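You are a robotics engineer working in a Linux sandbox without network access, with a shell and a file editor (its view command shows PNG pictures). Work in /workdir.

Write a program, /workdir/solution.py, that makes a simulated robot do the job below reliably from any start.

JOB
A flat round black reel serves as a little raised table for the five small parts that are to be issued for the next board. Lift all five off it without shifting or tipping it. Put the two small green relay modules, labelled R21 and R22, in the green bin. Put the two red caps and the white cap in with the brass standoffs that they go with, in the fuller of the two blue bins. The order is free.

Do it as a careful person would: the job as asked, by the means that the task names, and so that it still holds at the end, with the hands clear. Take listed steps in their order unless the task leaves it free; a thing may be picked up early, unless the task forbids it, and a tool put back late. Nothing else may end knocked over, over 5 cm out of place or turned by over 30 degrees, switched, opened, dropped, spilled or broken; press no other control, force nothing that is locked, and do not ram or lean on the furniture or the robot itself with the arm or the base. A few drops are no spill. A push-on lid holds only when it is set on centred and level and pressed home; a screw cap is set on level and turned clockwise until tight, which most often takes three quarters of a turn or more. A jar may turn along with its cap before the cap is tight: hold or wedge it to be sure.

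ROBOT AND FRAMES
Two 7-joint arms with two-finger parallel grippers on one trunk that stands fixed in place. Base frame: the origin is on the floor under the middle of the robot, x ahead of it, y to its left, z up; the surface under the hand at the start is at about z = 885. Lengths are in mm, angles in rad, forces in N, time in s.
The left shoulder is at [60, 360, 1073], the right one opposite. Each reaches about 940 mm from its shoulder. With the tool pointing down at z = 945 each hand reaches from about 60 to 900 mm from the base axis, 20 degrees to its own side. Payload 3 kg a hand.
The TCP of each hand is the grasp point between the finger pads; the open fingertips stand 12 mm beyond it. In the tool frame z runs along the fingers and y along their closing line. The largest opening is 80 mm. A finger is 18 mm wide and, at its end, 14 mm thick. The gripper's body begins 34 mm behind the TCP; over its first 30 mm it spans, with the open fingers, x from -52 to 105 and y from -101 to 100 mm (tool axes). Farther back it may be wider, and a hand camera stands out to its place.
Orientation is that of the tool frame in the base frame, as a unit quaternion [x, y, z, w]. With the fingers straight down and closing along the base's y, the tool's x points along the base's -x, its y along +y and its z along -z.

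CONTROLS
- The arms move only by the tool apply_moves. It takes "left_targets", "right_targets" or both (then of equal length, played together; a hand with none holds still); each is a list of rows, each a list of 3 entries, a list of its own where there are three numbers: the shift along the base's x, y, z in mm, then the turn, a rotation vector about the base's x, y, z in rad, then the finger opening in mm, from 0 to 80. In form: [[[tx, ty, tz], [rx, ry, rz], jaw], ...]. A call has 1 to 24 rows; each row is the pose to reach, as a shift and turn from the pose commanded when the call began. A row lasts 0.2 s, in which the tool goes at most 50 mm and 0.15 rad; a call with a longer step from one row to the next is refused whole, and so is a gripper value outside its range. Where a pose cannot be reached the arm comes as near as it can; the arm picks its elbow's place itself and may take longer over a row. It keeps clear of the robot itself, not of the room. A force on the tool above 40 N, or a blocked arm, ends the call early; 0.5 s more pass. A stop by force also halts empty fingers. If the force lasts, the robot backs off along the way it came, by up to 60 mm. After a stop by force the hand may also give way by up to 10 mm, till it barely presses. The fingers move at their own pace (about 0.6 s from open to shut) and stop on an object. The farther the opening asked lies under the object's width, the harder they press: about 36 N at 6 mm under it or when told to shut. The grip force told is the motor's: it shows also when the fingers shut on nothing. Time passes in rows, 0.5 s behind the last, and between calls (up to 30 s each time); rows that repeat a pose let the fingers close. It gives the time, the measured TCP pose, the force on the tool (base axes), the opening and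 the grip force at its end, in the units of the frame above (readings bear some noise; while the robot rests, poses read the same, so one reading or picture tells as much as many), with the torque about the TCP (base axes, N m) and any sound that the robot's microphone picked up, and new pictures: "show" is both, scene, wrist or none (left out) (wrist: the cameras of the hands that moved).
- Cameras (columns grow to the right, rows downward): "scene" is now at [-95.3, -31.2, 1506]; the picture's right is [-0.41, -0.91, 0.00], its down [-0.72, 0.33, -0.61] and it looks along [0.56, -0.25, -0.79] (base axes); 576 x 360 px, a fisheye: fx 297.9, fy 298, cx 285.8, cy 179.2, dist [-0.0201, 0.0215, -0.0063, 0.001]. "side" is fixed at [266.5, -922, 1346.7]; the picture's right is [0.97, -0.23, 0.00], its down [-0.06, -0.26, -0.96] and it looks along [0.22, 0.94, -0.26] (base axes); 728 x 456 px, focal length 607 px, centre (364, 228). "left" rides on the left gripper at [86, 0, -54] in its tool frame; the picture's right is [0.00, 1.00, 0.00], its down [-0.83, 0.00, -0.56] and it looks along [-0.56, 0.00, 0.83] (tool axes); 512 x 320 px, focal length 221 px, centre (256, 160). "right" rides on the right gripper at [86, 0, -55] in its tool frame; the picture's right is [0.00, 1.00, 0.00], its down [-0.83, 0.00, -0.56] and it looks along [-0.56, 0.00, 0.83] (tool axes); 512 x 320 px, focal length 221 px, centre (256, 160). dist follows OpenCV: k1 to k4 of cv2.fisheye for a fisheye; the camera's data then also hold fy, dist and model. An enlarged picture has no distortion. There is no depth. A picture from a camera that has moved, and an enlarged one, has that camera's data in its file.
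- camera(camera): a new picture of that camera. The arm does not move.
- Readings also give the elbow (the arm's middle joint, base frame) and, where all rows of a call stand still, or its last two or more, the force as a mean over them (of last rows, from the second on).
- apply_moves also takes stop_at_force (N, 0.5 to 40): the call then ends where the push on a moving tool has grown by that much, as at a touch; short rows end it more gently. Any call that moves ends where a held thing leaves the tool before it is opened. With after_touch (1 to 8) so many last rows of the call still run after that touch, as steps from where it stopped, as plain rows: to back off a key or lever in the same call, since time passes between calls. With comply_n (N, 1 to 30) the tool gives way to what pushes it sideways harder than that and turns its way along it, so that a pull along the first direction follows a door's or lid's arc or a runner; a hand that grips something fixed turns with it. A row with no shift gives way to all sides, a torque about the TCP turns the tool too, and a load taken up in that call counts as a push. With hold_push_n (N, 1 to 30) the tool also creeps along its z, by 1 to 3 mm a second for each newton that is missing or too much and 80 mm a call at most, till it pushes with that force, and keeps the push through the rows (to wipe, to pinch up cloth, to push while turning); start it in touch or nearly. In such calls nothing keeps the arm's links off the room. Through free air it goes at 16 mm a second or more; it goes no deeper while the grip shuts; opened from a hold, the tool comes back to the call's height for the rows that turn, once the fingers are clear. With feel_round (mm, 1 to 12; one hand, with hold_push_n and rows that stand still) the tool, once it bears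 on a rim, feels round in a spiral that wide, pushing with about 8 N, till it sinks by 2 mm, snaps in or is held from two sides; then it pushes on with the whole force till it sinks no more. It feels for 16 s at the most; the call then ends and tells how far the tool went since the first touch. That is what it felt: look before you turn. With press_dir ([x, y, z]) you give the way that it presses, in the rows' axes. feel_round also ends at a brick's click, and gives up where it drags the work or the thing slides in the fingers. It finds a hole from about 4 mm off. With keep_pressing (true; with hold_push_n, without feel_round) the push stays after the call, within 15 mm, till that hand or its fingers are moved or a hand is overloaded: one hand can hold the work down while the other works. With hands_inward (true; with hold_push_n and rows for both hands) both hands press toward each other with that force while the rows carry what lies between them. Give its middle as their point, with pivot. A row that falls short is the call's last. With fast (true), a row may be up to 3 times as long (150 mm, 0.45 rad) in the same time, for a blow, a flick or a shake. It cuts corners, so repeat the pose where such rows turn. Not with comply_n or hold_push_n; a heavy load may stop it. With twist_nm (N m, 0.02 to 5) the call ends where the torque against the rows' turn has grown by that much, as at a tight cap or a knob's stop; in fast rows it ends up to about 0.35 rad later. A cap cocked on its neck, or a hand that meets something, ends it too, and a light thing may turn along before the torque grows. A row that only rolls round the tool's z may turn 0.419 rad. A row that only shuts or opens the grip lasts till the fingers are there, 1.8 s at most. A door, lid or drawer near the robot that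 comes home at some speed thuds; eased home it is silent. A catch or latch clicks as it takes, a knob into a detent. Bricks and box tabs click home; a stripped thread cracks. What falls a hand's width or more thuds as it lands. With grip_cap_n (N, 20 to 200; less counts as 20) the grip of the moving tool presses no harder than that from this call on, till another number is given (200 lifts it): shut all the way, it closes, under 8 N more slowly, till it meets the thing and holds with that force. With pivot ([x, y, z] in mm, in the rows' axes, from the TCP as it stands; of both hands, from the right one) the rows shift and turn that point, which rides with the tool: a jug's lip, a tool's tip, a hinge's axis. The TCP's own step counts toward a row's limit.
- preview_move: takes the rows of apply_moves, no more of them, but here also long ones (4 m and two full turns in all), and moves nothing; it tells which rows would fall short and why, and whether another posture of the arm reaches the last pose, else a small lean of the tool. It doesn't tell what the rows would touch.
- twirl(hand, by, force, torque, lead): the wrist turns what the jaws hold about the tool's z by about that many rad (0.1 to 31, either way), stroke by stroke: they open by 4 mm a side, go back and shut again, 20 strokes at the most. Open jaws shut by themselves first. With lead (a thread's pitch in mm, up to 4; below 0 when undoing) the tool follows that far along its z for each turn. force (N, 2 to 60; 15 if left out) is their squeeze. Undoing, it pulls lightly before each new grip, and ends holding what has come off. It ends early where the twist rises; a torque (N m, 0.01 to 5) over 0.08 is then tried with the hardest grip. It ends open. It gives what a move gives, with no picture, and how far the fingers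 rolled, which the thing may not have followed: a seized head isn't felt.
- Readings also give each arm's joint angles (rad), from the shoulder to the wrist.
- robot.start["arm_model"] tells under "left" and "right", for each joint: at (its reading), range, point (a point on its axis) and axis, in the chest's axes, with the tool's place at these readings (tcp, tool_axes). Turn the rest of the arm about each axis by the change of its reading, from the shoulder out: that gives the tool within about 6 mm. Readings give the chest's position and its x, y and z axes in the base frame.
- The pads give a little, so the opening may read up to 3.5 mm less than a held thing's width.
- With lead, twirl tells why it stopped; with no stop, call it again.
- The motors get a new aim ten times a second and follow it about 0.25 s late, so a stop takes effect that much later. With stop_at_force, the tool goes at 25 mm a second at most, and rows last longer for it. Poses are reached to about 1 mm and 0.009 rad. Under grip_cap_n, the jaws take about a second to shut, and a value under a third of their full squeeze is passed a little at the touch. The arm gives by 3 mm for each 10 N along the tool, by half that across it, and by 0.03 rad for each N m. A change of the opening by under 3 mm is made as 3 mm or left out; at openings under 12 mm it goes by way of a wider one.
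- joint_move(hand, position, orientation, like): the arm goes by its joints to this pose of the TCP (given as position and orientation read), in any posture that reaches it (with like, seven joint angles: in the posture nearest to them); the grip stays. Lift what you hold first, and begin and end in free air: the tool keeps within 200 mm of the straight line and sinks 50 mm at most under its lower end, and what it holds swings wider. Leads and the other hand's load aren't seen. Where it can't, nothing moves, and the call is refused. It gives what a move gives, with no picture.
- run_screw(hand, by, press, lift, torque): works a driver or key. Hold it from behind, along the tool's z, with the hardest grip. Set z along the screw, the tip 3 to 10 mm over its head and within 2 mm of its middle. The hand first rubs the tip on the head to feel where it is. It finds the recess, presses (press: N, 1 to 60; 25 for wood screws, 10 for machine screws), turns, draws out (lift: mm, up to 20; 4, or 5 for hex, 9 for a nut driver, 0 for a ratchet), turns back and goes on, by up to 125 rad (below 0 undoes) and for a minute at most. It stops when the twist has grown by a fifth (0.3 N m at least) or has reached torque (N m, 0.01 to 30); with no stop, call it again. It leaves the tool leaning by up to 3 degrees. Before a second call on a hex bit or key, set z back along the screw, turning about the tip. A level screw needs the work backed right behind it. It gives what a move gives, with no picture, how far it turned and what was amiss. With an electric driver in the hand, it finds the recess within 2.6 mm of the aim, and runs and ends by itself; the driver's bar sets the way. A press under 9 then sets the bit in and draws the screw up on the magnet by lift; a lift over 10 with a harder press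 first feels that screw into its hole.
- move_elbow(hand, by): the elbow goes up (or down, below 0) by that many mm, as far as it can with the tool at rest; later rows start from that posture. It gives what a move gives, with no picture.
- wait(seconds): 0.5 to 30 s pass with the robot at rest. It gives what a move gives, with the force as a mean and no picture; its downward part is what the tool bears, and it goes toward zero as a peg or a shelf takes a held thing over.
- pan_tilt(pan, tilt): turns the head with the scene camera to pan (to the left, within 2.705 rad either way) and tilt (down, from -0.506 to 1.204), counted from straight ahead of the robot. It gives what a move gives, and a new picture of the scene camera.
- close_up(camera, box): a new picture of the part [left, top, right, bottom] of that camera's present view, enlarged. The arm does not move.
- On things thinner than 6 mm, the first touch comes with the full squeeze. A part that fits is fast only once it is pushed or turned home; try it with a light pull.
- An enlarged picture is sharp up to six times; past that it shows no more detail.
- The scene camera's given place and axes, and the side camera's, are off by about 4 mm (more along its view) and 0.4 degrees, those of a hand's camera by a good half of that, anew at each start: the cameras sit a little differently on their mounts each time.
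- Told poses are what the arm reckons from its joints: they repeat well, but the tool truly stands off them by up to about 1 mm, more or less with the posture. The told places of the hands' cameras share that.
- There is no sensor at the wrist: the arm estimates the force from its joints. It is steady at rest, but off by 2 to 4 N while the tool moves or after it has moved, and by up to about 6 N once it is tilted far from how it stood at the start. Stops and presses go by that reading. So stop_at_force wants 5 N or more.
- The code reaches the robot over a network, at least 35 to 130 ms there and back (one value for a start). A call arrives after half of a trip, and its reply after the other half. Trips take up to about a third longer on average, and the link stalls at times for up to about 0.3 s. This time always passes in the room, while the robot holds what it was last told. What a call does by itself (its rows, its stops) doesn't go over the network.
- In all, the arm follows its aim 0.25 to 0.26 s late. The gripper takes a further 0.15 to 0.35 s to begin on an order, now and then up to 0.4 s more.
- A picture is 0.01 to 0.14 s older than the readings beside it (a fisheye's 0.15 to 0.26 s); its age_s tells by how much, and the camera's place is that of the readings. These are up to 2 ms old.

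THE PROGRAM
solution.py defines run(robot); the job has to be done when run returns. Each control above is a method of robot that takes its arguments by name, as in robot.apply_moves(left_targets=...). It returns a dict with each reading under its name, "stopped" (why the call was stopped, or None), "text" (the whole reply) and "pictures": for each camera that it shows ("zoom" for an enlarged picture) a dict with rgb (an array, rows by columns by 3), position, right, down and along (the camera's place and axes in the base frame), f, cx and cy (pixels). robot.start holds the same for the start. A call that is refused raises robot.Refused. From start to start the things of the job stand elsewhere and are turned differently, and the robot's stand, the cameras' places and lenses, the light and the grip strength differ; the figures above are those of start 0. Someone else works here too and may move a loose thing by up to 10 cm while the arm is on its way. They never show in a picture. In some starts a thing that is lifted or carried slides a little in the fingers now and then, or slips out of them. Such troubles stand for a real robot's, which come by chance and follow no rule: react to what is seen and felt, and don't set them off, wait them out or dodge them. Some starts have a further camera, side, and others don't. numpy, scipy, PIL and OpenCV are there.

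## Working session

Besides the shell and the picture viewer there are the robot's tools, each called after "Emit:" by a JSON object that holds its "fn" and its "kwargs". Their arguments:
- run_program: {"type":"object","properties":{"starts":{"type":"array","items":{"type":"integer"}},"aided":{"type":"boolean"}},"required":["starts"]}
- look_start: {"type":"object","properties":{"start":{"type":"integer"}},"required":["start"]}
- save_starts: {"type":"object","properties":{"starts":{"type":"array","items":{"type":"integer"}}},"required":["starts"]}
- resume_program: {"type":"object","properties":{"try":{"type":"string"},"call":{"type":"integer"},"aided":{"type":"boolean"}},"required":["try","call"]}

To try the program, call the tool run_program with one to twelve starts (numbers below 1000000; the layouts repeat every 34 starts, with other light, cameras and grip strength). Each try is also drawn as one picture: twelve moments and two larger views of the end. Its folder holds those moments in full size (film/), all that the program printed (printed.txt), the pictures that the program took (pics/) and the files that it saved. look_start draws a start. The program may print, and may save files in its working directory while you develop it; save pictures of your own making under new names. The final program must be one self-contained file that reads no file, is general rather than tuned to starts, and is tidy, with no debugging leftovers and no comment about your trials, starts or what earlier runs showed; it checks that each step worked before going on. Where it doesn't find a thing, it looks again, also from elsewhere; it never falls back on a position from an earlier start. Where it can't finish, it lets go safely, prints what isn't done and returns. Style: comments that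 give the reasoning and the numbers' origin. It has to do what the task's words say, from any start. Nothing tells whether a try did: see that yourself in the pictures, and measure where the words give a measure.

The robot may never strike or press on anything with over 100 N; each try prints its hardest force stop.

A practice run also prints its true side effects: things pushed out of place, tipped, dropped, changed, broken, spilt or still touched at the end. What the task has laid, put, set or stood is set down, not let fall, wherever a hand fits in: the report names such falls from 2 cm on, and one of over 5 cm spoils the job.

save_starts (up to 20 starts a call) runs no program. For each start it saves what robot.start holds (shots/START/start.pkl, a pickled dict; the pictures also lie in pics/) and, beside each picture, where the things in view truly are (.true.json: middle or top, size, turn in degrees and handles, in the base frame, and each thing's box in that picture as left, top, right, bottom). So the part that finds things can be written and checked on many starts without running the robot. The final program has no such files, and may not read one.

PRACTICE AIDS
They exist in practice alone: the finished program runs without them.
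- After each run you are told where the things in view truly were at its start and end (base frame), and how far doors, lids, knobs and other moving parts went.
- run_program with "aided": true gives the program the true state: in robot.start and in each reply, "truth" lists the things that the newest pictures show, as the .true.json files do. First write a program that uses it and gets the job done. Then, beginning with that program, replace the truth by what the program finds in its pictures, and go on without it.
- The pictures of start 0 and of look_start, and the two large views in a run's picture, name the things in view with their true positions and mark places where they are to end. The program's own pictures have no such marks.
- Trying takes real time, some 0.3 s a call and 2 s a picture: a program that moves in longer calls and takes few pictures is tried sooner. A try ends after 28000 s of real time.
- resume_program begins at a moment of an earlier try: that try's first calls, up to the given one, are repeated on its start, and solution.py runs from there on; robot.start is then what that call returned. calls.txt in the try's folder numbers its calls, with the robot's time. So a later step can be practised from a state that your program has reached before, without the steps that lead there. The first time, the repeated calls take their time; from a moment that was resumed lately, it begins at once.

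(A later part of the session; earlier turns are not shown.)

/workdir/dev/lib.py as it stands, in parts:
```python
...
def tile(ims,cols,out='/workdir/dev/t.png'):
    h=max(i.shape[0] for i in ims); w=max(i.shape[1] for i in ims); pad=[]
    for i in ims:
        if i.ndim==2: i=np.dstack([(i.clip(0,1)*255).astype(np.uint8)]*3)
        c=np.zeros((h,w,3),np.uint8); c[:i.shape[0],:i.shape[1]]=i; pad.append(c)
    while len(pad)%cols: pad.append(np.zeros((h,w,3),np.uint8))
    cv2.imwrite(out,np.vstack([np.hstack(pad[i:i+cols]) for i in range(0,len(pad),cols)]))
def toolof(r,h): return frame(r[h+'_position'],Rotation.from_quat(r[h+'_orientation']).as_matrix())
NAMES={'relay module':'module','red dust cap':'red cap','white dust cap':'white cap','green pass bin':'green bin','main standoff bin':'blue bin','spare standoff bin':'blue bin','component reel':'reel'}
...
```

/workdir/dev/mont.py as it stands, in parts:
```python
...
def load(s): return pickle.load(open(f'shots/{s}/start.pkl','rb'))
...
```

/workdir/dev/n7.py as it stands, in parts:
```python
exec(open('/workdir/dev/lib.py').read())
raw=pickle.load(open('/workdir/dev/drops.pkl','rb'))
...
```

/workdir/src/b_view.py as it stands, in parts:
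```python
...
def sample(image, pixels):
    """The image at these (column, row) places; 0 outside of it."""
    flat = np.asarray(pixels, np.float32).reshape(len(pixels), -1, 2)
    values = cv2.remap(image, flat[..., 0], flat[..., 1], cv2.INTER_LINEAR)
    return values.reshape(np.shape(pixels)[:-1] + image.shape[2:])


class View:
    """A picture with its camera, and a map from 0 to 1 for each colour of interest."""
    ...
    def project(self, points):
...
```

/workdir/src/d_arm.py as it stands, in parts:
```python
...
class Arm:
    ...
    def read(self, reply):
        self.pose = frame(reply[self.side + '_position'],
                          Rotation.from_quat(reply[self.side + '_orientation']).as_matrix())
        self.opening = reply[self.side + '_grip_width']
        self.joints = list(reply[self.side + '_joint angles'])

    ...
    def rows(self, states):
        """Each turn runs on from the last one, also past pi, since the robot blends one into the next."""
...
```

Emit:
{"fn": "run_program", "kwargs": {"starts": [216,217,218,219,220,221,222,223,224,225,226,227]}}

```text
start 216: the program ran to its end; ended at 278 s after 176 calls; force stops 0; side effects: none; picture: runs/035_start216/film.png
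truly, at the start (base frame, mm): relay module middle [455.0, -103.0, 977.0], turned -90.0 degrees; green pass bin top [413.0, 134.0, 888.0], turned 0.0 degrees; relay module middle [455.0, -197.0, 977.0], turned -90.0 degrees; red dust cap middle [375.0, -90.0, 974.0], turned -90.0 degrees; white dust cap middle [350.0, -150.0, 974.0], turned -90.0 degrees; red dust cap middle [375.0, -210.0, 974.0], turned -90.0 degrees; component reel middle [420.0, -150.0, 958.0], turned -90.0 degrees; green pass bin middle [415.0, 134.0, 907.0], turned 0.0 degrees; amber standoff driver middle [623.0, -320.0, 913.0], turned -180.0 degrees; driver spindle middle [605.0, -205.0, 916.0], slid to -0.0 (shut 0.0, open 8.0); flux cleaner pot middle [420.0, -150.0, 918.0], turned -90.0 degrees; freshly soldered board middle [640.0, 150.0, 890.0], turned -90.0 degrees; hexagon socket middle [605.0, -181.0, 916.0], turned to 0.0 degrees (shut 0.0, open 360.0); grey screw dish middle [665.0, -80.0, 892.0], turned -90.0 degrees; front left spare board standoff middle [684.0, -553.0, 917.0], turned to 0.0 degrees (shut 0.0, open 1440.0)
truly, at the end (base frame, mm): relay module middle [373.0, 134.0, 900.0], turned -90.0 degrees; green pass bin top [413.0, 134.0, 888.0], turned 0.0 degrees; relay module middle [437.0, 133.0, 900.0], turned -90.0 degrees; red dust cap middle [884.0, -194.0, 938.0], turned -46.0 degrees; white dust cap middle [908.0, -180.0, 945.0], turned -94.0 degrees; red dust cap middle [908.0, -129.0, 936.0], turned -96.0 degrees; component reel middle [420.0, -150.0, 958.0], turned -90.0 degrees; route card middle [570.0, 600.0, 886.0], turned -90.0 degrees
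truly, parts that move: driver spindle slides from 0 (shut) to 8 (open) mm: -0 at the start, -0 to -0 on the way, -0 at the end; hexagon socket turns from 0 (shut) to 360 (open) degrees: 0 at the start, 0 to 0 on the way, 0 at the end; front left spare board standoff turns from 0 (shut) to 1440 (open) degrees: 0 at the start, 0 to 0 on the way, 0 at the end; feed rate dial turns from -45 (shut) to 45 (open) degrees: -45 at the start, -45 to -45 on the way, -45 at the end; front power board standoff turns from 0 (shut) to 1440 (open) degrees: 1440 at the start, 1440 to 1440 on the way, 1440 at the end; second power board standoff turns from 0 (shut) to 1440 (open) degrees: 1440 at the start, 1440 to 1440 on the way, 1440 at the end; second row left brass standoff turns from 0 (shut) to 1440 (open) degrees: 0 at the start, 0 to 0 on the way, 0 at the end
Done: all five parts were seen in their bins.

start 217: the program ran to its end; ended at 293 s after 188 calls; force stops 0; side effects: none; picture: runs/035_start217/film.png
truly, at the start (base frame, mm): relay module middle [405.0, -53.0, 977.0], turned -90.0 degrees; green pass bin top [426.0, 147.0, 888.0], turned -110.0 degrees; relay module middle [405.0, -147.0, 977.0], turned -90.0 degrees; red dust cap middle [325.0, -40.0, 974.0], turned -90.0 degrees; main standoff bin top [861.0, -114.0, 916.0], turned -90.0 degrees; white dust cap middle [300.0, -100.0, 974.0], turned -90.0 degrees; red dust cap middle [325.0, -160.0, 974.0], turned -90.0 degrees; component reel middle [370.0, -100.0, 958.0], turned -90.0 degrees; freshly soldered board middle [590.0, 200.0, 890.0], turned -90.0 degrees; amber standoff driver middle [573.0, -270.0, 913.0], turned -180.0 degrees; steel screw middle [610.0,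 -9.0, 891.0], turned -5.0 degrees; bowl controller plug middle [886.0, 390.0, 1100.0], turned -90.0 degrees; steel screw middle [588.0, -9.0, 891.0], turned -29.0 degrees; steel screw middle [567.0, -9.0, 891.0], turned -53.0 degrees; front left spare board standoff middle [634.0, -503.0, 917.0], turned to 0.0 degrees (shut 0.0, open 1440.0); grey screw dish middle [590.0, -30.0, 892.0], turned -90.0 degrees
truly, at the end (base frame, mm): relay module middle [440.0, 179.0, 900.0], turned -20.0 degrees; green pass bin top [426.0, 147.0, 888.0], turned -110.0 degrees; relay module middle [417.0, 120.0, 900.0], turned -20.0 degrees; red dust cap middle [854.0, -93.0, 942.0], turned -105.0 degrees; main standoff bin top [861.0, -114.0, 916.0], turned -90.0 degrees; white dust cap middle [864.0, -138.0, 946.0], turned -86.0 degrees; red dust cap middle [880.0, -77.0, 932.0], turned -95.0 degrees; component reel middle [370.0, -100.0, 958.0], turned -90.0 degrees; route card middle [520.0, 650.0, 886.0], turned -90.0 degrees; orange driver cord middle [557.0, -739.0, 892.0]; front right spare board standoff middle [631.0, -657.0, 917.0], turned to 0.0 degrees (shut 0.0, open 1440.0)
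truly, parts that move: front left spare board standoff turns from 0 (shut) to 1440 (open) degrees: 0 at the start, 0 to 0 on the way, 0 at the end; second row left spare board standoff turns from 0 (shut) to 1440 (open) degrees: 1440 at the start, 1440 to 1440 on the way, 1440 at the end; left edge near spare board standoff turns from 0 (shut) to 1440 (open) degrees: 1440 at the start, 1440 to 1440 on the way, 1440 at the end; third row left spare board standoff turns from 0 (shut) to 1440 (open) degrees: 1440 at the start, 1440 to 1440 on the way, 1440 at the end; driver spindle slides from 0 (shut) to 8 (open) mm: -0 at the start, -0 to -0 on the way, -0 at the end; left edge far spare board standoff turns from 0 (shut) to 1440 (open) degrees: 1440 at the start, 1440 to 1440 on the way, 1440 at the end; front right spare board standoff turns from 0 (shut) to 1440 (open) degrees: 0 at the start, 0 to 0 on the way, 0 at the end; hexagon socket turns from 0 (shut) to 360 (open) degrees: 0 at the start, 0 to 0 on the way, 0 at the end
Trying again: the red cap is not where it was.
Done: all five parts were seen in their bins.

start 218: the program ran to its end; ended at 344 s after 190 calls; force stops 0; side effects: none; picture: runs/035_start218/film.png
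truly, at the start (base frame, mm): relay module middle [405.0, -3.0, 977.0], turned -90.0 degrees; green pass bin top [382.0, 88.0, 888.0], turned 178.0 degrees; relay module middle [405.0, -97.0, 977.0], turned -90.0 degrees; red dust cap middle [325.0, 10.0, 974.0], turned -90.0 degrees; main standoff bin top [861.0, -64.0, 916.0], turned -90.0 degrees; white dust cap middle [300.0, -50.0, 974.0], turned -90.0 degrees; red dust cap middle [325.0, -110.0, 974.0], turned -90.0 degrees; component reel middle [370.0, -50.0, 958.0], turned -90.0 degrees; amber standoff driver middle [573.0, -220.0, 913.0], turned 180.0 degrees; driver spindle middle [555.0, -106.0, 916.0], slid to -0.0 (shut 0.0, open 8.0); hexagon socket middle [555.0, -81.0, 916.0], turned to 0.0 degrees (shut 0.0, open 360.0); front left spare board standoff middle [634.0, -453.0, 917.0], turned to 0.0 degrees (shut 0.0, open 1440.0); left edge near spare board standoff middle [726.0, -392.0, 914.0], turned to 1440.0 degrees (shut 0.0, open 1440.0); second row left spare board standoff middle [684.0, -448.0, 914.0], turned to 1440.0 degrees (shut 0.0, open 1440.0); brass standoff middle [719.0, -68.0, 925.0], turned 65.0 degrees; freshly soldered board middle [590.0, 250.0, 890.0], turned -90.0 degrees
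truly, at the end (base frame, mm): relay module middle [362.0, 90.0, 900.0], turned 88.0 degrees; green pass bin top [382.0, 88.0, 888.0], turned 178.0 degrees; relay module middle [422.0, 88.0, 900.0], turned 88.0 degrees; main standoff bin top [861.0, -65.0, 916.0], turned -90.0 degrees; white dust cap middle [877.0, -104.0, 946.0], turned -98.0 degrees; red dust cap middle [856.0, -62.0, 947.0], turned -71.0 degrees; component reel middle [370.0, -50.0, 958.0], turned -90.0 degrees; route card middle [520.0, 700.0, 886.0], turned -90.0 degrees; orange driver cord middle [557.0, -689.0, 892.0]; antistatic brush middle [540.0, 480.0, 902.0], turned -80.0 degrees; front right spare board standoff middle [631.0, -608.0, 917.0], turned to 0.0 degrees (shut 0.0, open 1440.0)
truly, parts that move: driver spindle slides from 0 (shut) to 8 (open) mm: -0 at the start, -0 to -0 on the way, -0 at the end; hexagon socket turns from 0 (shut) to 360 (open) degrees: 0 at the start, 0 to 0 on the way, 0 at the end; front left spare board standoff turns from 0 (shut) to 1440 (open) degrees: 0 at the start, 0 to 0 on the way, 0 at the end; left edge near spare board standoff turns from 0 (shut) to 1440 (open) degrees: 1440 at the start, 1440 to 1440 on the way, 1440 at the end; second row left spare board standoff turns from 0 (shut) to 1440 (open) degrees: 1440 at the start, 1440 to 1440 on the way, 1440 at the end; left edge far spare board standoff turns from 0 (shut) to 1440 (open) degrees: 1440 at the start, 1440 to 1440 on the way, 1440 at the end; front right spare board standoff turns from 0 (shut) to 1440 (open) degrees: 0 at the start, 0 to 0 on the way, 0 at the end
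Trying again: the red cap is not where it was.
Done: all five parts were seen in their bins.

start 219: the program ran to its end; ended at 299 s after 178 calls; force stops 0; side effects: none; picture: runs/035_start219/film.png
truly, at the start (base frame, mm): relay module middle [355.0, -53.0, 977.0], turned -90.0 degrees; green pass bin top [345.0, 276.0, 888.0], turned 136.0 degrees; relay module middle [355.0, -147.0, 977.0], turned -90.0 degrees; red dust cap middle [275.0, -40.0, 974.0], turned -90.0 degrees; main standoff bin top [811.0, -114.0, 916.0], turned -90.0 degrees; white dust cap middle [250.0, -100.0, 974.0], turned -90.0 degrees; red dust cap middle [275.0, -160.0, 974.0], turned -90.0 degrees; component reel middle [320.0, -100.0, 958.0], turned -90.0 degrees; freshly soldered board middle [540.0, 200.0, 890.0], turned -90.0 degrees; bowl controller plug middle [836.0, 390.0, 1100.0], turned -90.0 degrees; feed rate dial middle [691.0, 392.0, 928.0], turned to -45.0 degrees (shut -45.0, open 45.0); amber standoff driver middle [523.0, -270.0, 913.0], turned 180.0 degrees; steel screw middle [445.0, -9.0, 891.0], turned -5.0 degrees; green pass bin middle [344.0, 277.0, 907.0], turned 136.0 degrees; steel screw middle [423.0, -9.0, 891.0], turned -29.0 degrees; grey screw dish middle [425.0, -30.0, 892.0], turned -90.0 degrees
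truly, at the end (base frame, mm): relay module middle [376.0, 249.0, 900.0], turned 46.0 degrees; green pass bin top [345.0, 276.0, 888.0], turned 136.0 degrees; relay module middle [329.0, 291.0, 900.0], turned -134.0 degrees; red dust cap middle [806.0, -72.0, 935.0], turned -84.0 degrees; main standoff bin top [811.0, -114.0, 916.0], turned -90.0 degrees; white dust cap middle [788.0, -140.0, 939.0], turned -89.0 degrees; red dust cap middle [836.0, -61.0, 925.0], turned -72.0 degrees; component reel middle [320.0, -100.0, 958.0], turned -90.0 degrees; route card middle [470.0, 650.0, 886.0], turned -90.0 degrees; orange driver cord middle [507.0, -739.0, 892.0]; front right spare board standoff middle [581.0, -658.0, 917.0], turned to 0.0 degrees (shut 0.0, open 1440.0); rubber stamp middle [600.0, 690.0, 924.0], turned -90.0 degrees; front left spare board standoff middle [584.0, -503.0, 917.0], turned to 0.0 degrees (shut 0.0, open 1440.0); antistatic brush middle [490.0, 430.0, 902.0], turned -80.0 degrees; ink pad middle [590.0, 560.0, 893.0], turned -90.0 degrees; second row right spare board standoff middle [634.0, -656.0, 914.0], turned to 1440.0 degrees (shut 0.0, open 1440.0)
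truly, parts that move: feed rate dial turns from -45 (shut) to 45 (open) degrees: -45 at the start, -45 to -45 on the way, -45 at the end; driver spindle slides from 0 (shut) to 8 (open) mm: -0 at the start, -0 to -0 on the way, -0 at the end; front left spare board standoff turns from 0 (shut) to 1440 (open) degrees: 0 at the start, 0 to 0 on the way, 0 at the end; hexagon socket turns from 0 (shut) to 360 (open) degrees: 0 at the start, 0 to 0 on the way, 0 at the end; left edge near spare board standoff turns from 0 (shut) to 1440 (open) degrees: 1440 at the start, 1440 to 1440 on the way, 1440 at the end; second row left spare board standoff turns from 0 (shut) to 1440 (open) degrees: 1440 at the start, 1440 to 1440 on the way, 1440 at the end; front right spare board standoff turns from 0 (shut) to 1440 (open) degrees: 0 at the start, 0 to 0 on the way, 0 at the end; second row middle spare board standoff turns from 0 (shut) to 1440 (open) degrees: 1440 at the start, 1440 to 1440 on the way, 1440 at the end
Done: all five parts were seen in their bins.

start 220: the program ran to its end; ended at 281 s after 180 calls; force stops 0; side effects: none; picture: runs/035_start220/film.png
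truly, at the start (base frame, mm): relay module middle [405.0, -53.0, 977.0], turned -90.0 degrees; green pass bin top [403.0, 87.0, 888.0], turned -10.0 degrees; relay module middle [405.0, -147.0, 977.0], turned -90.0 degrees; red dust cap middle [325.0, -40.0, 974.0], turned -90.0 degrees; main standoff bin top [861.0, -114.0, 916.0], turned -90.0 degrees; white dust cap middle [300.0, -100.0, 974.0], turned -90.0 degrees; red dust cap middle [325.0, -160.0, 974.0], turned -90.0 degrees; component reel middle [370.0, -100.0, 958.0], turned -90.0 degrees; green pass bin middle [404.0, 87.0, 907.0], turned -10.0 degrees; freshly soldered board middle [590.0, 200.0, 890.0], turned -90.0 degrees; amber standoff driver middle [573.0, -270.0, 913.0], turned 180.0 degrees; driver spindle middle [555.0, -156.0, 916.0], slid to -0.0 (shut 0.0, open 8.0); hexagon socket middle [555.0, -131.0, 916.0], turned to 0.0 degrees (shut 0.0, open 360.0); steel screw middle [537.0, -75.0, 891.0], turned -53.0 degrees; steel screw middle [558.0, -75.0, 891.0], turned -29.0 degrees; steel screw middle [580.0, -76.0, 891.0], turned -5.0 degrees
truly, at the end (base frame, mm): relay module middle [436.0, 82.0, 900.0], turned 80.0 degrees; green pass bin top [403.0, 87.0, 888.0], turned -10.0 degrees; relay module middle [379.0, 91.0, 900.0], turned 81.0 degrees; red dust cap middle [854.0, -93.0, 940.0], turned -103.0 degrees; main standoff bin top [861.0, -114.0, 916.0], turned -90.0 degrees; white dust cap middle [868.0, -137.0, 949.0], turned -93.0 degrees; red dust cap middle [898.0, -106.0, 938.0], turned -61.0 degrees; component reel middle [370.0, -100.0, 958.0], turned -90.0 degrees; route card middle [520.0, 650.0, 886.0], turned -90.0 degrees; orange driver cord middle [557.0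, -739.0, 892.0]; front right spare board standoff middle [631.0, -658.0, 917.0], turned to 0.0 degrees (shut 0.0, open 1440.0)
truly, parts that move: driver spindle slides from 0 (shut) to 8 (open) mm: -0 at the start, -0 to -0 on the way, -0 at the end; hexagon socket turns from 0 (shut) to 360 (open) degrees: 0 at the start, 0 to 0 on the way, 0 at the end; front right spare board standoff turns from 0 (shut) to 1440 (open) degrees: 0 at the start, 0 to 0 on the way, 0 at the end
Done: all five parts were seen in their bins.

start 221: the program ran to its end; ended at 285 s after 178 calls; force stops 0; side effects: none; picture: runs/035_start221/film.png
truly, at the start (base frame, mm): relay module middle [405.0, -53.0, 977.0], turned -90.0 degrees; green pass bin top [304.0, 81.0, 888.0], turned 115.0 degrees; relay module middle [405.0, -147.0, 977.0], turned -90.0 degrees; red dust cap middle [325.0, -40.0, 974.0], turned -90.0 degrees; white dust cap middle [300.0, -100.0, 974.0], turned -90.0 degrees; red dust cap middle [325.0, -160.0, 974.0], turned -90.0 degrees; component reel middle [370.0, -100.0, 958.0], turned -90.0 degrees; amber standoff driver middle [573.0, -270.0, 913.0], turned -180.0 degrees; driver spindle middle [555.0, -155.0, 916.0], slid to -0.0 (shut 0.0, open 8.0); front left spare board standoff middle [634.0, -503.0, 917.0], turned to 0.0 degrees (shut 0.0, open 1440.0); hexagon socket middle [555.0, -131.0, 916.0], turned to 0.0 degrees (shut 0.0, open 360.0); second row left spare board standoff middle [684.0, -498.0, 914.0], turned to 1440.0 degrees (shut 0.0, open 1440.0); freshly soldered board middle [590.0, 200.0, 890.0], turned -90.0 degrees; left edge near spare board standoff middle [726.0, -442.0, 914.0], turned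 to 1440.0 degrees (shut 0.0, open 1440.0); green pass bin middle [303.0, 82.0, 907.0], turned 115.0 degrees; flux cleaner pot middle [370.0, -100.0, 918.0], turned -90.0 degrees
truly, at the end (base frame, mm): relay module middle [323.0, 47.0, 900.0], turned -156.0 degrees; green pass bin top [304.0, 81.0, 888.0], turned 115.0 degrees; relay module middle [296.0, 96.0, 900.0], turned -155.0 degrees; red dust cap middle [850.0, -90.0, 941.0], turned -108.0 degrees; white dust cap middle [859.0, -137.0, 945.0], turned -74.0 degrees; red dust cap middle [891.0, -54.0, 925.0], turned -21.0 degrees; component reel middle [370.0, -100.0, 958.0], turned -90.0 degrees; route card middle [520.0, 650.0, 886.0], turned -90.0 degrees; orange driver cord middle [557.0, -739.0, 892.0]; front right spare board standoff middle [631.0, -657.0, 917.0], turned to 0.0 degrees (shut 0.0, open 1440.0)
truly, parts that move: driver spindle slides from 0 (shut) to 8 (open) mm: -0 at the start, -0 to -0 on the way, -0 at the end; front left spare board standoff turns from 0 (shut) to 1440 (open) degrees: 0 at the start, 0 to 0 on the way, 0 at the end; hexagon socket turns from 0 (shut) to 360 (open) degrees: 0 at the start, 0 to 0 on the way, 0 at the end; second row left spare board standoff turns from 0 (shut) to 1440 (open) degrees: 1440 at the start, 1440 to 1440 on the way, 1440 at the end; left edge near spare board standoff turns from 0 (shut) to 1440 (open) degrees: 1440 at the start, 1440 to 1440 on the way, 1440 at the end; third row left spare board standoff turns from 0 (shut) to 1440 (open) degrees: 1440 at the start, 1440 to 1440 on the way, 1440 at the end; front right spare board standoff turns from 0 (shut) to 1440 (open) degrees: 0 at the start, 0 to 0 on the way, 0 at the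 end; front power board standoff turns from 0 (shut) to 1440 (open) degrees: 1440 at the start, 1440 to 1440 on the way, 1440 at the end
Done: all five parts were seen in their bins.

start 222: the program ran to its end; ended at 286 s after 179 calls; force stops 0; side effects: none; picture: runs/035_start222/film.png
truly, at the start (base frame, mm): relay module middle [355.0, -53.0, 977.0], turned -90.0 degrees; green pass bin top [388.0, 169.0, 890.0], turned 111.0 degrees; relay module middle [355.0, -147.0, 977.0], turned -90.0 degrees; red dust cap middle [275.0, -40.0, 974.0], turned -90.0 degrees; main standoff bin top [811.0, -114.0, 916.0], turned -90.0 degrees; white dust cap middle [250.0, -100.0, 974.0], turned -90.0 degrees; red dust cap middle [275.0, -160.0, 974.0], turned -90.0 degrees; component reel middle [320.0, -100.0, 958.0], turned -90.0 degrees; amber standoff driver middle [523.0, -270.0, 913.0], turned -180.0 degrees; freshly soldered board middle [540.0, 200.0, 890.0], turned -90.0 degrees; bowl controller plug middle [836.0, 390.0, 1100.0], turned -90.0 degrees; front left spare board standoff middle [584.0, -503.0, 917.0], turned to 0.0 degrees (shut 0.0, open 1440.0); left edge near spare board standoff middle [676.0, -442.0, 914.0], turned to 1440.0 degrees (shut 0.0, open 1440.0); steel screw middle [559.0, -9.0, 891.0], turned -5.0 degrees; steel screw middle [537.0, -9.0, 891.0], turned -29.0 degrees; second row left spare board standoff middle [634.0, -498.0, 914.0], turned to 1440.0 degrees (shut 0.0, open 1440.0)
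truly, at the end (base frame, mm): relay module middle [378.0, 193.0, 901.0], turned -159.0 degrees; green pass bin top [388.0, 169.0, 890.0], turned 111.0 degrees; relay module middle [402.0, 131.0, 902.0], turned 21.0 degrees; red dust cap middle [829.0, -76.0, 933.0], turned -83.0 degrees; main standoff bin top [811.0, -114.0, 916.0], turned -90.0 degrees; white dust cap middle [848.0, -124.0, 936.0], turned -95.0 degrees; red dust cap middle [789.0, -138.0, 938.0], turned -108.0 degrees; component reel middle [320.0, -100.0, 958.0], turned -90.0 degrees; route card middle [470.0, 650.0, 886.0], turned -90.0 degrees; orange driver cord middle [507.0, -739.0, 892.0]; front right spare board standoff middle [581.0, -657.0, 917.0], turned to 0.0 degrees (shut 0.0, open 1440.0); rubber stamp middle [600.0, 690.0, 924.0], turned -90.0 degrees; antistatic brush middle [490.0, 430.0, 902.0], turned -80.0 degrees; ink pad middle [590.0, 560.0, 893.0], turned -90.0 degrees; front left spare board standoff middle [584.0, -503.0, 917.0], turned to 0.0 degrees (shut 0.0, open 1440.0); second row right spare board standoff middle [634.0, -656.0, 914.0], turned to 1440.0 degrees (shut 0.0, open 1440.0)
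truly, parts that move: front left spare board standoff turns from 0 (shut) to 1440 (open) degrees: 0 at the start, 0 to 0 on the way, 0 at the end; left edge near spare board standoff turns from 0 (shut) to 1440 (open) degrees: 1440 at the start, 1440 to 1440 on the way, 1440 at the end; second row left spare board standoff turns from 0 (shut) to 1440 (open) degrees: 1440 at the start, 1440 to 1440 on the way, 1440 at the end; driver spindle slides from 0 (shut) to 8 (open) mm: -0 at the start, -0 to -0 on the way, -0 at the end; left edge far spare board standoff turns from 0 (shut) to 1440 (open) degrees: 1440 at the start, 1440 to 1440 on the way, 1440 at the end; hexagon socket turns from 0 (shut) to 360 (open) degrees: 0 at the start, 0 to 0 on the way, 0 at the end; front right spare board standoff turns from 0 (shut) to 1440 (open) degrees: 0 at the start, 0 to 0 on the way, 0 at the end; second row middle spare board standoff turns from 0 (shut) to 1440 (open) degrees: 1440 at the start, 1440 to 1440 on the way, 1440 at the end
Done: all five parts were seen in their bins.

start 223: the program ran to its end; ended at 334 s after 202 calls; force stops 0; side effects: none; picture: runs/035_start223/film.png
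truly, at the start (base frame, mm): relay module middle [355.0, -53.0, 977.0], turned -90.0 degrees; green pass bin top [301.0, 64.0, 888.0], turned -94.0 degrees; relay module middle [355.0, -147.0, 977.0], turned -90.0 degrees; red dust cap middle [275.0, -40.0, 974.0], turned -90.0 degrees; main standoff bin top [811.0, -114.0, 916.0], turned -90.0 degrees; white dust cap middle [250.0, -100.0, 974.0], turned -90.0 degrees; red dust cap middle [275.0, -160.0, 974.0], turned -90.0 degrees; component reel middle [320.0, -100.0, 958.0], turned -90.0 degrees; freshly soldered board middle [540.0, 200.0, 890.0], turned -90.0 degrees; steel screw middle [487.0, 20.0, 891.0], turned -53.0 degrees; amber standoff driver middle [523.0, -270.0, 913.0], turned -180.0 degrees; grey screw dish middle [510.0, -1.0, 892.0], turned -90.0 degrees; steel screw middle [486.0, -16.0, 891.0], turned -41.0 degrees; steel screw middle [507.0, -16.0, 891.0], turned -17.0 degrees; steel screw middle [529.0, -17.0, 891.0], turned 7.0 degrees; green pass bin middle [301.0, 63.0, 907.0], turned -94.0 degrees
truly, at the end (base frame, mm): relay module middle [297.0, 47.0, 901.0], turned -3.0 degrees; green pass bin top [301.0, 64.0, 888.0], turned -94.0 degrees; relay module middle [305.0, 98.0, 900.0], turned -4.0 degrees; red dust cap middle [830.0, -51.0, 925.0], turned -1.0 degrees; main standoff bin top [811.0, -114.0, 916.0], turned -90.0 degrees; white dust cap middle [788.0, -137.0, 938.0], turned -79.0 degrees; red dust cap middle [807.0, -76.0, 933.0], turned -106.0 degrees; component reel middle [320.0, -100.0, 958.0], turned -90.0 degrees; route card middle [470.0, 650.0, 886.0], turned -90.0 degrees; orange driver cord middle [507.0, -739.0, 892.0]; front right spare board standoff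 middle [581.0, -657.0, 917.0], turned to 0.0 degrees (shut 0.0, open 1440.0); rubber stamp middle [600.0, 690.0, 924.0], turned -90.0 degrees; second row middle spare board standoff middle [611.0, -586.0, 914.0], turned to 1440.0 degrees (shut 0.0, open 1440.0); antistatic brush middle [490.0, 430.0, 902.0], turned -80.0 degrees; ink pad middle [590.0, 560.0, 893.0], turned -90.0 degrees; front left spare board standoff middle [584.0, -503.0, 917.0], turned to 0.0 degrees (shut 0.0, open 1440.0)
truly, parts that move: driver spindle slides from 0 (shut) to 8 (open) mm: -0 at the start, -0 to -0 on the way, -0 at the end; hexagon socket turns from 0 (shut) to 360 (open) degrees: 0 at the start, 0 to 0 on the way, 0 at the end; front left spare board standoff turns from 0 (shut) to 1440 (open) degrees: 0 at the start, 0 to 0 on the way, 0 at the end; second row left spare board standoff turns from 0 (shut) to 1440 (open) degrees: 1440 at the start, 1440 to 1440 on the way, 1440 at the end; front right spare board standoff turns from 0 (shut) to 1440 (open) degrees: 0 at the start, 0 to 0 on the way, 0 at the end; second row middle spare board standoff turns from 0 (shut) to 1440 (open) degrees: 1440 at the start, 1440 to 1440 on the way, 1440 at the end
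Trying again: the module slipped out of the fingers.
Trying again: the white cap is not where it was.
Done: all five parts were seen in their bins.

start 224: the program ran to its end; ended at 298 s after 181 calls; force stops 0; side effects: none; picture: runs/035_start224/film.png
truly, at the start (base frame, mm): relay module middle [405.0, -103.0, 977.0], turned -90.0 degrees; green pass bin top [306.0, 161.0, 888.0], turned 125.0 degrees; relay module middle [405.0, -197.0, 977.0], turned -90.0 degrees; red dust cap middle [325.0, -90.0, 974.0], turned -90.0 degrees; main standoff bin top [861.0, -164.0, 916.0], turned -90.0 degrees; white dust cap middle [300.0, -150.0, 974.0], turned -90.0 degrees; red dust cap middle [325.0, -210.0, 974.0], turned -90.0 degrees; component reel middle [370.0, -150.0, 958.0], turned -90.0 degrees; amber standoff driver middle [573.0, -320.0, 913.0], turned -180.0 degrees; driver spindle middle [555.0, -205.0, 916.0], slid to -0.0 (shut 0.0, open 8.0); hexagon socket middle [555.0, -181.0, 916.0], turned to 0.0 degrees (shut 0.0, open 360.0); steel screw middle [536.0, -165.0, 891.0], turned -41.0 degrees; steel screw middle [557.0, -165.0, 891.0], turned -17.0 degrees; flux cleaner pot middle [370.0, -150.0, 918.0], turned -90.0 degrees; grey screw dish middle [560.0, -150.0, 892.0], turned -90.0 degrees; steel screw middle [537.0, -129.0, 891.0], turned -53.0 degrees
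truly, at the end (base frame, mm): relay module middle [330.0, 128.0, 900.0], turned 34.0 degrees; green pass bin top [306.0, 161.0, 888.0], turned 124.0 degrees; relay module middle [293.0, 184.0, 900.0], turned -145.0 degrees; red dust cap middle [898.0, -136.0, 925.0], turned -97.0 degrees; white dust cap middle [860.0, -164.0, 942.0], turned -79.0 degrees; red dust cap middle [859.0, -123.0, 933.0], turned -81.0 degrees; component reel middle [370.0, -150.0, 958.0], turned -90.0 degrees; route card middle [520.0, 600.0, 886.0], turned -90.0 degrees; orange driver cord middle [557.0, -789.0, 892.0]; front right spare board standoff middle [631.0, -707.0, 917.0], turned to 0.0 degrees (shut 0.0, open 1440.0)
truly, parts that move: driver spindle slides from 0 (shut) to 8 (open) mm: -0 at the start, -0 to -0 on the way, -0 at the end; hexagon socket turns from 0 (shut) to 360 (open) degrees: 0 at the start, 0 to 0 on the way, 0 at the end; front left spare board standoff turns from 0 (shut) to 1440 (open) degrees: 0 at the start, 0 to 0 on the way, 0 at the end; front right spare board standoff turns from 0 (shut) to 1440 (open) degrees: 0 at the start, 0 to 0 on the way, 0 at the end; feed rate dial turns from -45 (shut) to 45 (open) degrees: -45 at the start, -45 to -45 on the way, -45 at the end; front power board standoff turns from 0 (shut) to 1440 (open) degrees: 1440 at the start, 1440 to 1440 on the way, 1440 at the end; front left brass standoff turns from 0 (shut) to 1440 (open) degrees: 0 at the start, 0 to 0 on the way, 0 at the end; second row left brass standoff turns from 0 (shut) to 1440 (open) degrees: 0 at the start, 0 to 0 on the way, 0 at the end
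Done: all five parts were seen in their bins.

start 225: the program ran to its end; ended at 304 s after 180 calls; force stops 0; side effects: none; picture: runs/035_start225/film.png
truly, at the start (base frame, mm): relay module middle [355.0, -3.0, 977.0], turned -90.0 degrees; green pass bin top [283.0, 120.0, 888.0], turned 90.0 degrees; relay module middle [355.0, -97.0, 977.0], turned -90.0 degrees; red dust cap middle [275.0, 10.0, 974.0], turned -90.0 degrees; main standoff bin top [811.0, -64.0, 916.0], turned -90.0 degrees; white dust cap middle [250.0, -50.0, 974.0], turned -90.0 degrees; red dust cap middle [275.0, -110.0, 974.0], turned -90.0 degrees; component reel middle [320.0, -50.0, 958.0], turned -90.0 degrees; amber standoff driver middle [523.0, -220.0, 913.0], turned 180.0 degrees; driver spindle middle [505.0, -106.0, 916.0], slid to -0.0 (shut 0.0, open 8.0); hexagon socket middle [505.0, -81.0, 916.0], turned to 0.0 degrees (shut 0.0, open 360.0); steel screw middle [486.0, -74.0, 891.0], turned -41.0 degrees; steel screw middle [529.0, -75.0, 891.0], turned 7.0 degrees; grey screw dish middle [510.0, -59.0, 892.0], turned -90.0 degrees; steel screw middle [487.0, -38.0, 891.0], turned -53.0 degrees; steel screw middle [508.0, -38.0, 891.0], turned -29.0 degrees
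truly, at the end (base frame, mm): relay module middle [282.0, 153.0, 900.0], turned 180.0 degrees; green pass bin top [283.0, 120.0, 888.0], turned 90.0 degrees; relay module middle [283.0, 90.0, 901.0], turned 90.0 degrees; red dust cap middle [848.0, -87.0, 945.0], turned -99.0 degrees; white dust cap middle [782.0, -95.0, 939.0], turned -48.0 degrees; red dust cap middle [832.0, -5.0, 925.0], turned -6.0 degrees; component reel middle [320.0, -50.0, 958.0], turned -90.0 degrees; route card middle [470.0, 700.0, 886.0], turned -90.0 degrees; orange driver cord middle [507.0, -689.0, 892.0]; antistatic brush middle [490.0, 480.0, 902.0], turned -80.0 degrees; front right spare board standoff middle [581.0, -608.0, 917.0], turned to 0.0 degrees (shut 0.0, open 1440.0); ink pad middle [590.0, 610.0, 893.0], turned -90.0 degrees; rubber stamp middle [600.0, 740.0, 924.0], turned -90.0 degrees; conveyor main switch middle [691.0, 620.0, 975.0], turned to 45.0 degrees (shut -45.0, open 45.0); second row right spare board standoff middle [634.0, -606.0, 914.0], turned to 1440.0 degrees (shut 0.0, open 1440.0)
truly, parts that move: driver spindle slides from 0 (shut) to 8 (open) mm: -0 at the start, -0 to -0 on the way, -0 at the end; hexagon socket turns from 0 (shut) to 360 (open) degrees: 0 at the start, 0 to 0 on the way, 0 at the end; front right spare board standoff turns from 0 (shut) to 1440 (open) degrees: 0 at the start, 0 to 0 on the way, 0 at the end; second row middle spare board standoff turns from 0 (shut) to 1440 (open) degrees: 1440 at the start, 1440 to 1440 on the way, 1440 at the end; conveyor main switch turns from -45 (shut) to 45 (open) degrees: 45 at the start, 45 to 45 on the way, 45 at the end; second row left spare board standoff turns from 0 (shut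) to 1440 (open) degrees: 1440 at the start, 1440 to 1440 on the way, 1440 at the end; second row right spare board standoff turns from 0 (shut) to 1440 (open) degrees: 1440 at the start, 1440 to 1440 on the way, 1440 at the end
Done: all five parts were seen in their bins.

start 226: the program ran to its end; ended at 302 s after 189 calls; force stops 0; side effects: none; picture: runs/035_start226/film.png
truly, at the start (base frame, mm): relay module middle [455.0, -3.0, 977.0], turned -90.0 degrees; green pass bin top [468.0, 211.0, 888.0], turned 114.0 degrees; relay module middle [455.0, -97.0, 977.0], turned -90.0 degrees; red dust cap middle [375.0, 10.0, 974.0], turned -90.0 degrees; main standoff bin top [911.0, -64.0, 916.0], turned -90.0 degrees; white dust cap middle [350.0, -50.0, 974.0], turned -90.0 degrees; red dust cap middle [375.0, -110.0, 974.0], turned -90.0 degrees; component reel middle [420.0, -50.0, 958.0], turned -90.0 degrees; amber standoff driver middle [623.0, -220.0, 913.0], turned 180.0 degrees; driver spindle middle [605.0, -106.0, 916.0], slid to -0.0 (shut 0.0, open 8.0); hexagon socket middle [605.0, -81.0, 916.0], turned to 0.0 degrees (shut 0.0, open 360.0); flux cleaner pot middle [420.0, -50.0, 918.0], turned -90.0 degrees; green pass bin middle [468.0, 212.0, 907.0], turned 114.0 degrees; steel screw middle [586.0, -20.0, 891.0], turned -41.0 degrees; steel screw middle [607.0, -20.0, 891.0], turned -17.0 degrees; freshly soldered board middle [640.0, 250.0, 890.0], turned -90.0 degrees
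truly, at the end (base frame, mm): relay module middle [487.0, 174.0, 900.0], turned 24.0 degrees; green pass bin top [468.0, 211.0, 888.0], turned 114.0 degrees; relay module middle [459.0, 230.0, 900.0], turned -156.0 degrees; red dust cap middle [903.0, -46.0, 942.0], turned -82.0 degrees; white dust cap middle [887.0, -70.0, 944.0], turned -101.0 degrees; red dust cap middle [902.0, -99.0, 944.0], turned -78.0 degrees; component reel middle [420.0, -50.0, 958.0], turned -90.0 degrees; route card middle [570.0, 700.0, 886.0], turned -90.0 degrees; orange driver cord middle [607.0, -689.0, 892.0]
truly, parts that move: driver spindle slides from 0 (shut) to 8 (open) mm: -0 at the start, -0 to -0 on the way, -0 at the end; hexagon socket turns from 0 (shut) to 360 (open) degrees: 0 at the start, 0 to 0 on the way, 0 at the end; front left spare board standoff turns from 0 (shut) to 1440 (open) degrees: 0 at the start, 0 to 0 on the way, 0 at the end
Trying again: the red cap is not where it was.
Done: all five parts were seen in their bins.

start 227: the program ran to its end; ended at 273 s after 177 calls; force stops 0; side effects: none; picture: runs/035_start227/film.png
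truly, at the start (base frame, mm): relay module middle [455.0, -3.0, 977.0], turned -90.0 degrees; green pass bin top [351.0, 161.0, 888.0], turned -169.0 degrees; relay module middle [455.0, -97.0, 977.0], turned -90.0 degrees; red dust cap middle [375.0, 10.0, 974.0], turned -90.0 degrees; main standoff bin top [911.0, -64.0, 916.0], turned -90.0 degrees; white dust cap middle [350.0, -50.0, 974.0], turned -90.0 degrees; red dust cap middle [375.0, -110.0, 974.0], turned -90.0 degrees; component reel middle [420.0, -50.0, 958.0], turned -90.0 degrees; freshly soldered board middle [640.0, 250.0, 890.0], turned -90.0 degrees; green pass bin middle [350.0, 161.0, 907.0], turned -169.0 degrees; antistatic brush middle [590.0, 480.0, 902.0], turned -80.0 degrees; steel screw middle [661.0, 41.0, 891.0], turned -53.0 degrees; amber standoff driver middle [623.0, -220.0, 913.0], turned 180.0 degrees; grey screw dish middle [684.0, 20.0, 892.0], turned -90.0 degrees; steel screw middle [660.0, 5.0, 891.0], turned -41.0 degrees; flux cleaner pot middle [420.0, -50.0, 918.0], turned -90.0 degrees
truly, at the end (base frame, mm): relay module middle [386.0, 166.0, 900.0], turned -78.0 degrees; green pass bin top [351.0, 161.0, 888.0], turned -169.0 degrees; relay module middle [325.0, 155.0, 900.0], turned -79.0 degrees; red dust cap middle [896.0, -93.0, 943.0], turned -80.0 degrees; main standoff bin top [911.0, -64.0, 916.0], turned -90.0 degrees; white dust cap middle [934.0, -95.0, 949.0], turned -89.0 degrees; red dust cap middle [903.0, -52.0, 946.0], turned -87.0 degrees; component reel middle [420.0, -50.0, 958.0], turned -90.0 degrees; route card middle [570.0, 700.0, 886.0], turned -90.0 degrees; orange driver cord middle [607.0, -689.0, 892.0]
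truly, parts that move: driver spindle slides from 0 (shut) to 8 (open) mm: -0 at the start, -0 to -0 on the way, -0 at the end; hexagon socket turns from 0 (shut) to 360 (open) degrees: 0 at the start, 0 to 0 on the way, 0 at the end
Done: all five parts were seen in their bins.
```

View /workdir/runs/035_start218/film.png

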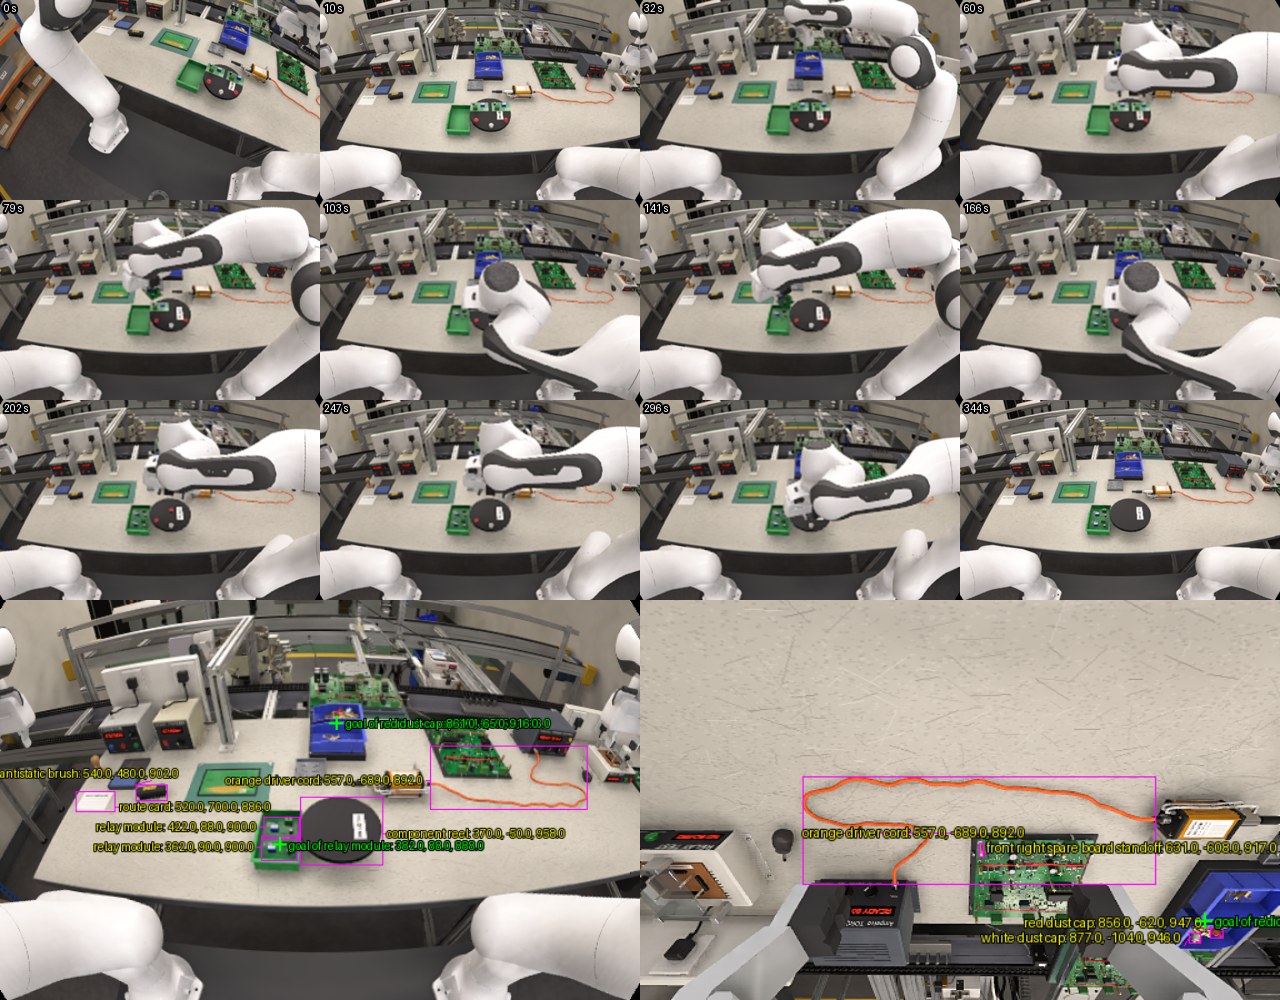

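```bash
cd /workdir && ls runs/035_start218 runs/035_start218/film; ls runs/035_start218/pics | grep png | tr '\n' ' '; echo; head -5 runs/035_start218/calls.txt | cut -c1-200
```

```text
runs/035_start218:
calls.txt
film
film.png
pics
printed.txt
solution.py

runs/035_start218/film:
00_0s.png
01_10s.png
02_32s.png
03_60s.png
04_79s.png
05_103s.png
06_141s.png
07_166s.png
08_202s.png
09_247s.png
10_296s.png
11_344s.png
000_left.png 000_right.png 000_scene.png 000_side.png 003_left.png 007_right.png 008_scene.png 009_scene.png 014_right.png 016_right.png 021_right.png 027_right.png 032_right.png 035_right.png 042_right.png 044_right.png 053_right.png 064_right.png 066_right.png 071_right.png 073_right.png 080_right.png 082_right.png 090_right.png 101_right.png 103_right.png 108_right.png 110_right.png 116_right.png 120_right.png 123_right.png 129_right.png 131_right.png 138_right.png 148_right.png 152_right.png 154_right.png 160_right.png 162_right.png 170_right.png 179_right.png 184_right.png 186_right.png 192_right.png 194_right.png 200_right.png 210_right.png 214_right.png 216_right.png 
1 0.8 s preview_move
2 4.6 s apply_moves
3 4.7 s camera
4 5.0 s preview_move
5 8.4 s apply_moves
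```

```bash
cd /workdir && cat runs/035_start218/pics/210_right.json | head -c 700; echo; cat > dev/ends.py <<'E'
import sys,glob,json,re,cv2,numpy as np
exec(open('/workdir/dev/lib.py').read())
ims=[]
for run in sorted(glob.glob(f'/workdir/runs/{sys.argv[1]}_*')):
    best=None
    for p in sorted(glob.glob(run+'/pics/*_right.png')+glob.glob(run+'/pics/*_left.png')):
        j=json.load(open(p[:-4]+'.json'))
        if j['position'][0]>560 and j['position'][2]>1080 and not p.split('/')[-1].startswith('000'): best=p
    im=cv2.imread(best)[20:220,136:376]; im=cv2.resize(im,None,fx=1.6,fy=1.6,interpolation=cv2.INTER_CUBIC)
    cv2.putText(im,run.split('start')[1]+' '+best.split('/')[-1][:3],(4,16),0,.55,(0,255,255),2); ims.append(im)
tile(ims,4)
E
python3 dev/ends.py 035
```

```text
{"position": [861.4, -63.0, 1149.3], "right": [0.3084, -0.9513, -0.0006], "down": [-0.9328, -0.3025, 0.1957], "along": [-0.1863, -0.0598, -0.9806], "f": 221.3, "cx": 256.0, "cy": 160.0, "age_s": 0.031}
```

View /workdir/dev/t.png

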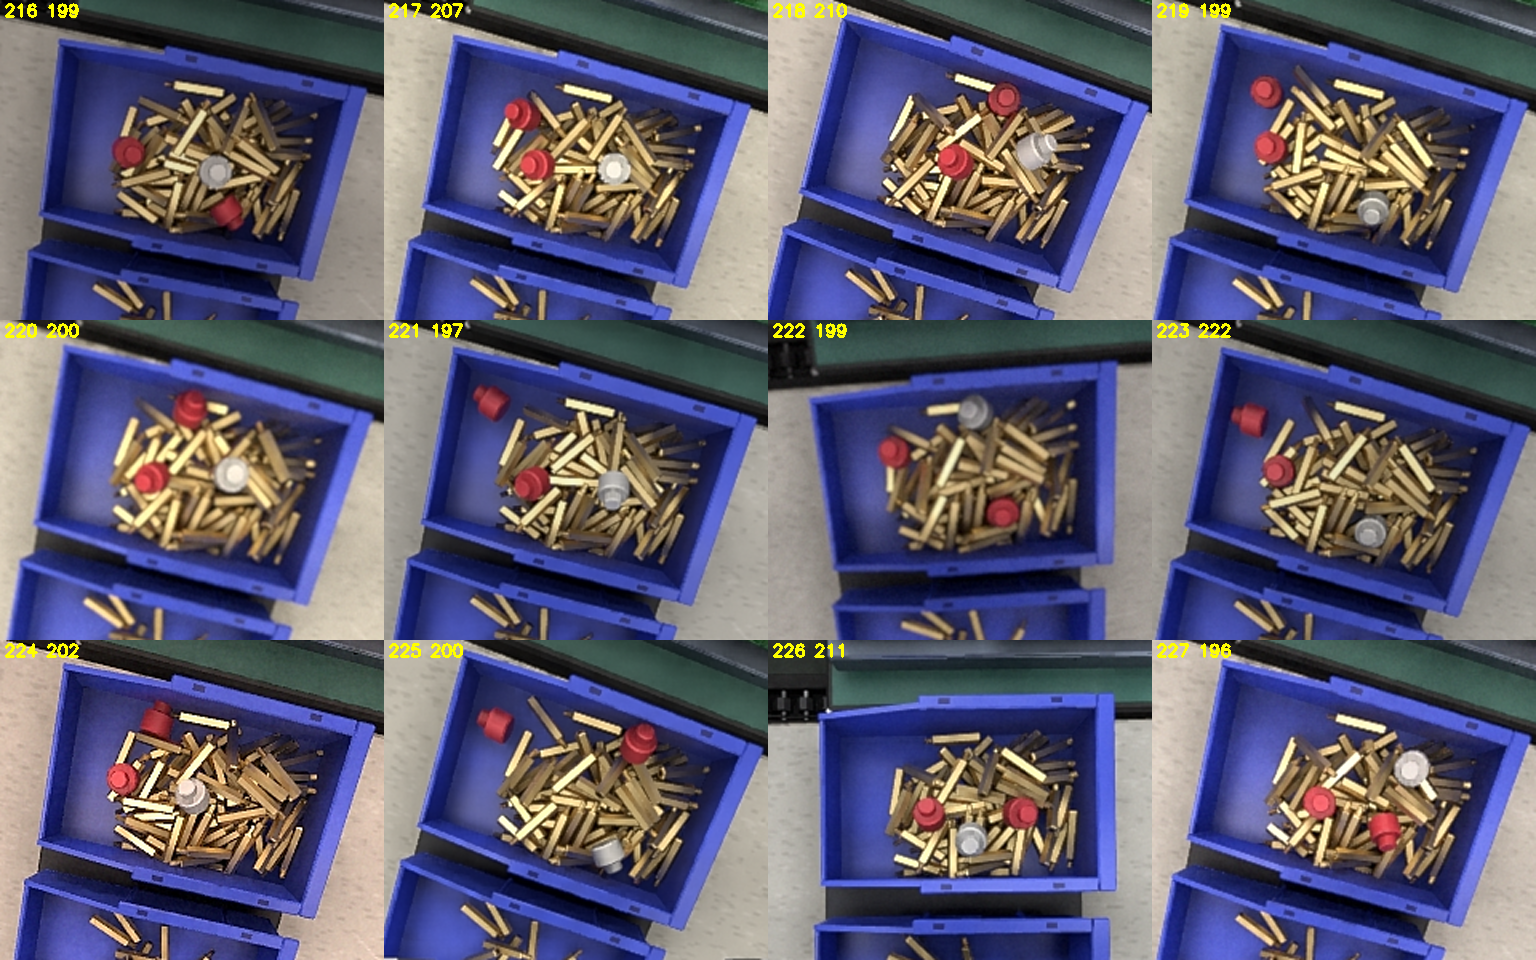

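```bash
cd /workdir && cat > dev/reelseq.py <<'E'
import sys,glob,json,re,cv2,numpy as np
exec(open('/workdir/dev/lib.py').read())
ims=[]; rows=[]
for run,reel in [a.split(':') for a in sys.argv[1:]]:
    reel=np.array([*map(float,reel.split(',')),965]); row=[]; last=-9
    for p in sorted(glob.glob(f'/workdir/runs/{run}/pics/*_right.png')+glob.glob(f'/workdir/runs/{run}/pics/*_left.png')):
        j=json.load(open(p[:-4]+'.json')); j['rgb']=cv2.imread(p)[...,::-1].copy(); v=View(j); n=int(p.split('/')[-1][:3])
        d=np.linalg.norm(v.eye-reel); u=v.project(reel)
        if 180<d<225 and abs(u[0]-256)<12 and abs(u[1]-117)<25 and n-last>6:
            last=n; t=np.linspace(-110,110,150); P=reel+np.dstack([*np.meshgrid(-t,-t,indexing='ij'),np.full((150,150),8)])
            im=sample(j['rgb'][...,::-1].copy(),v.project(P)); cv2.putText(im,run[-3:]+' '+str(n),(2,12),0,.4,(0,0,255),1); row.append(im)
    rows.append(row)
w=max(map(len,rows))
tile([i for r in rows for i in r+[np.zeros((150,150,3),np.uint8)]*(w-len(r))],w)
E
python3 dev/reelseq.py 035_start217:370,-100 035_start218:370,-50 035_start223:320,-100 035_start226:420,-50
```

```text
(no output)
```

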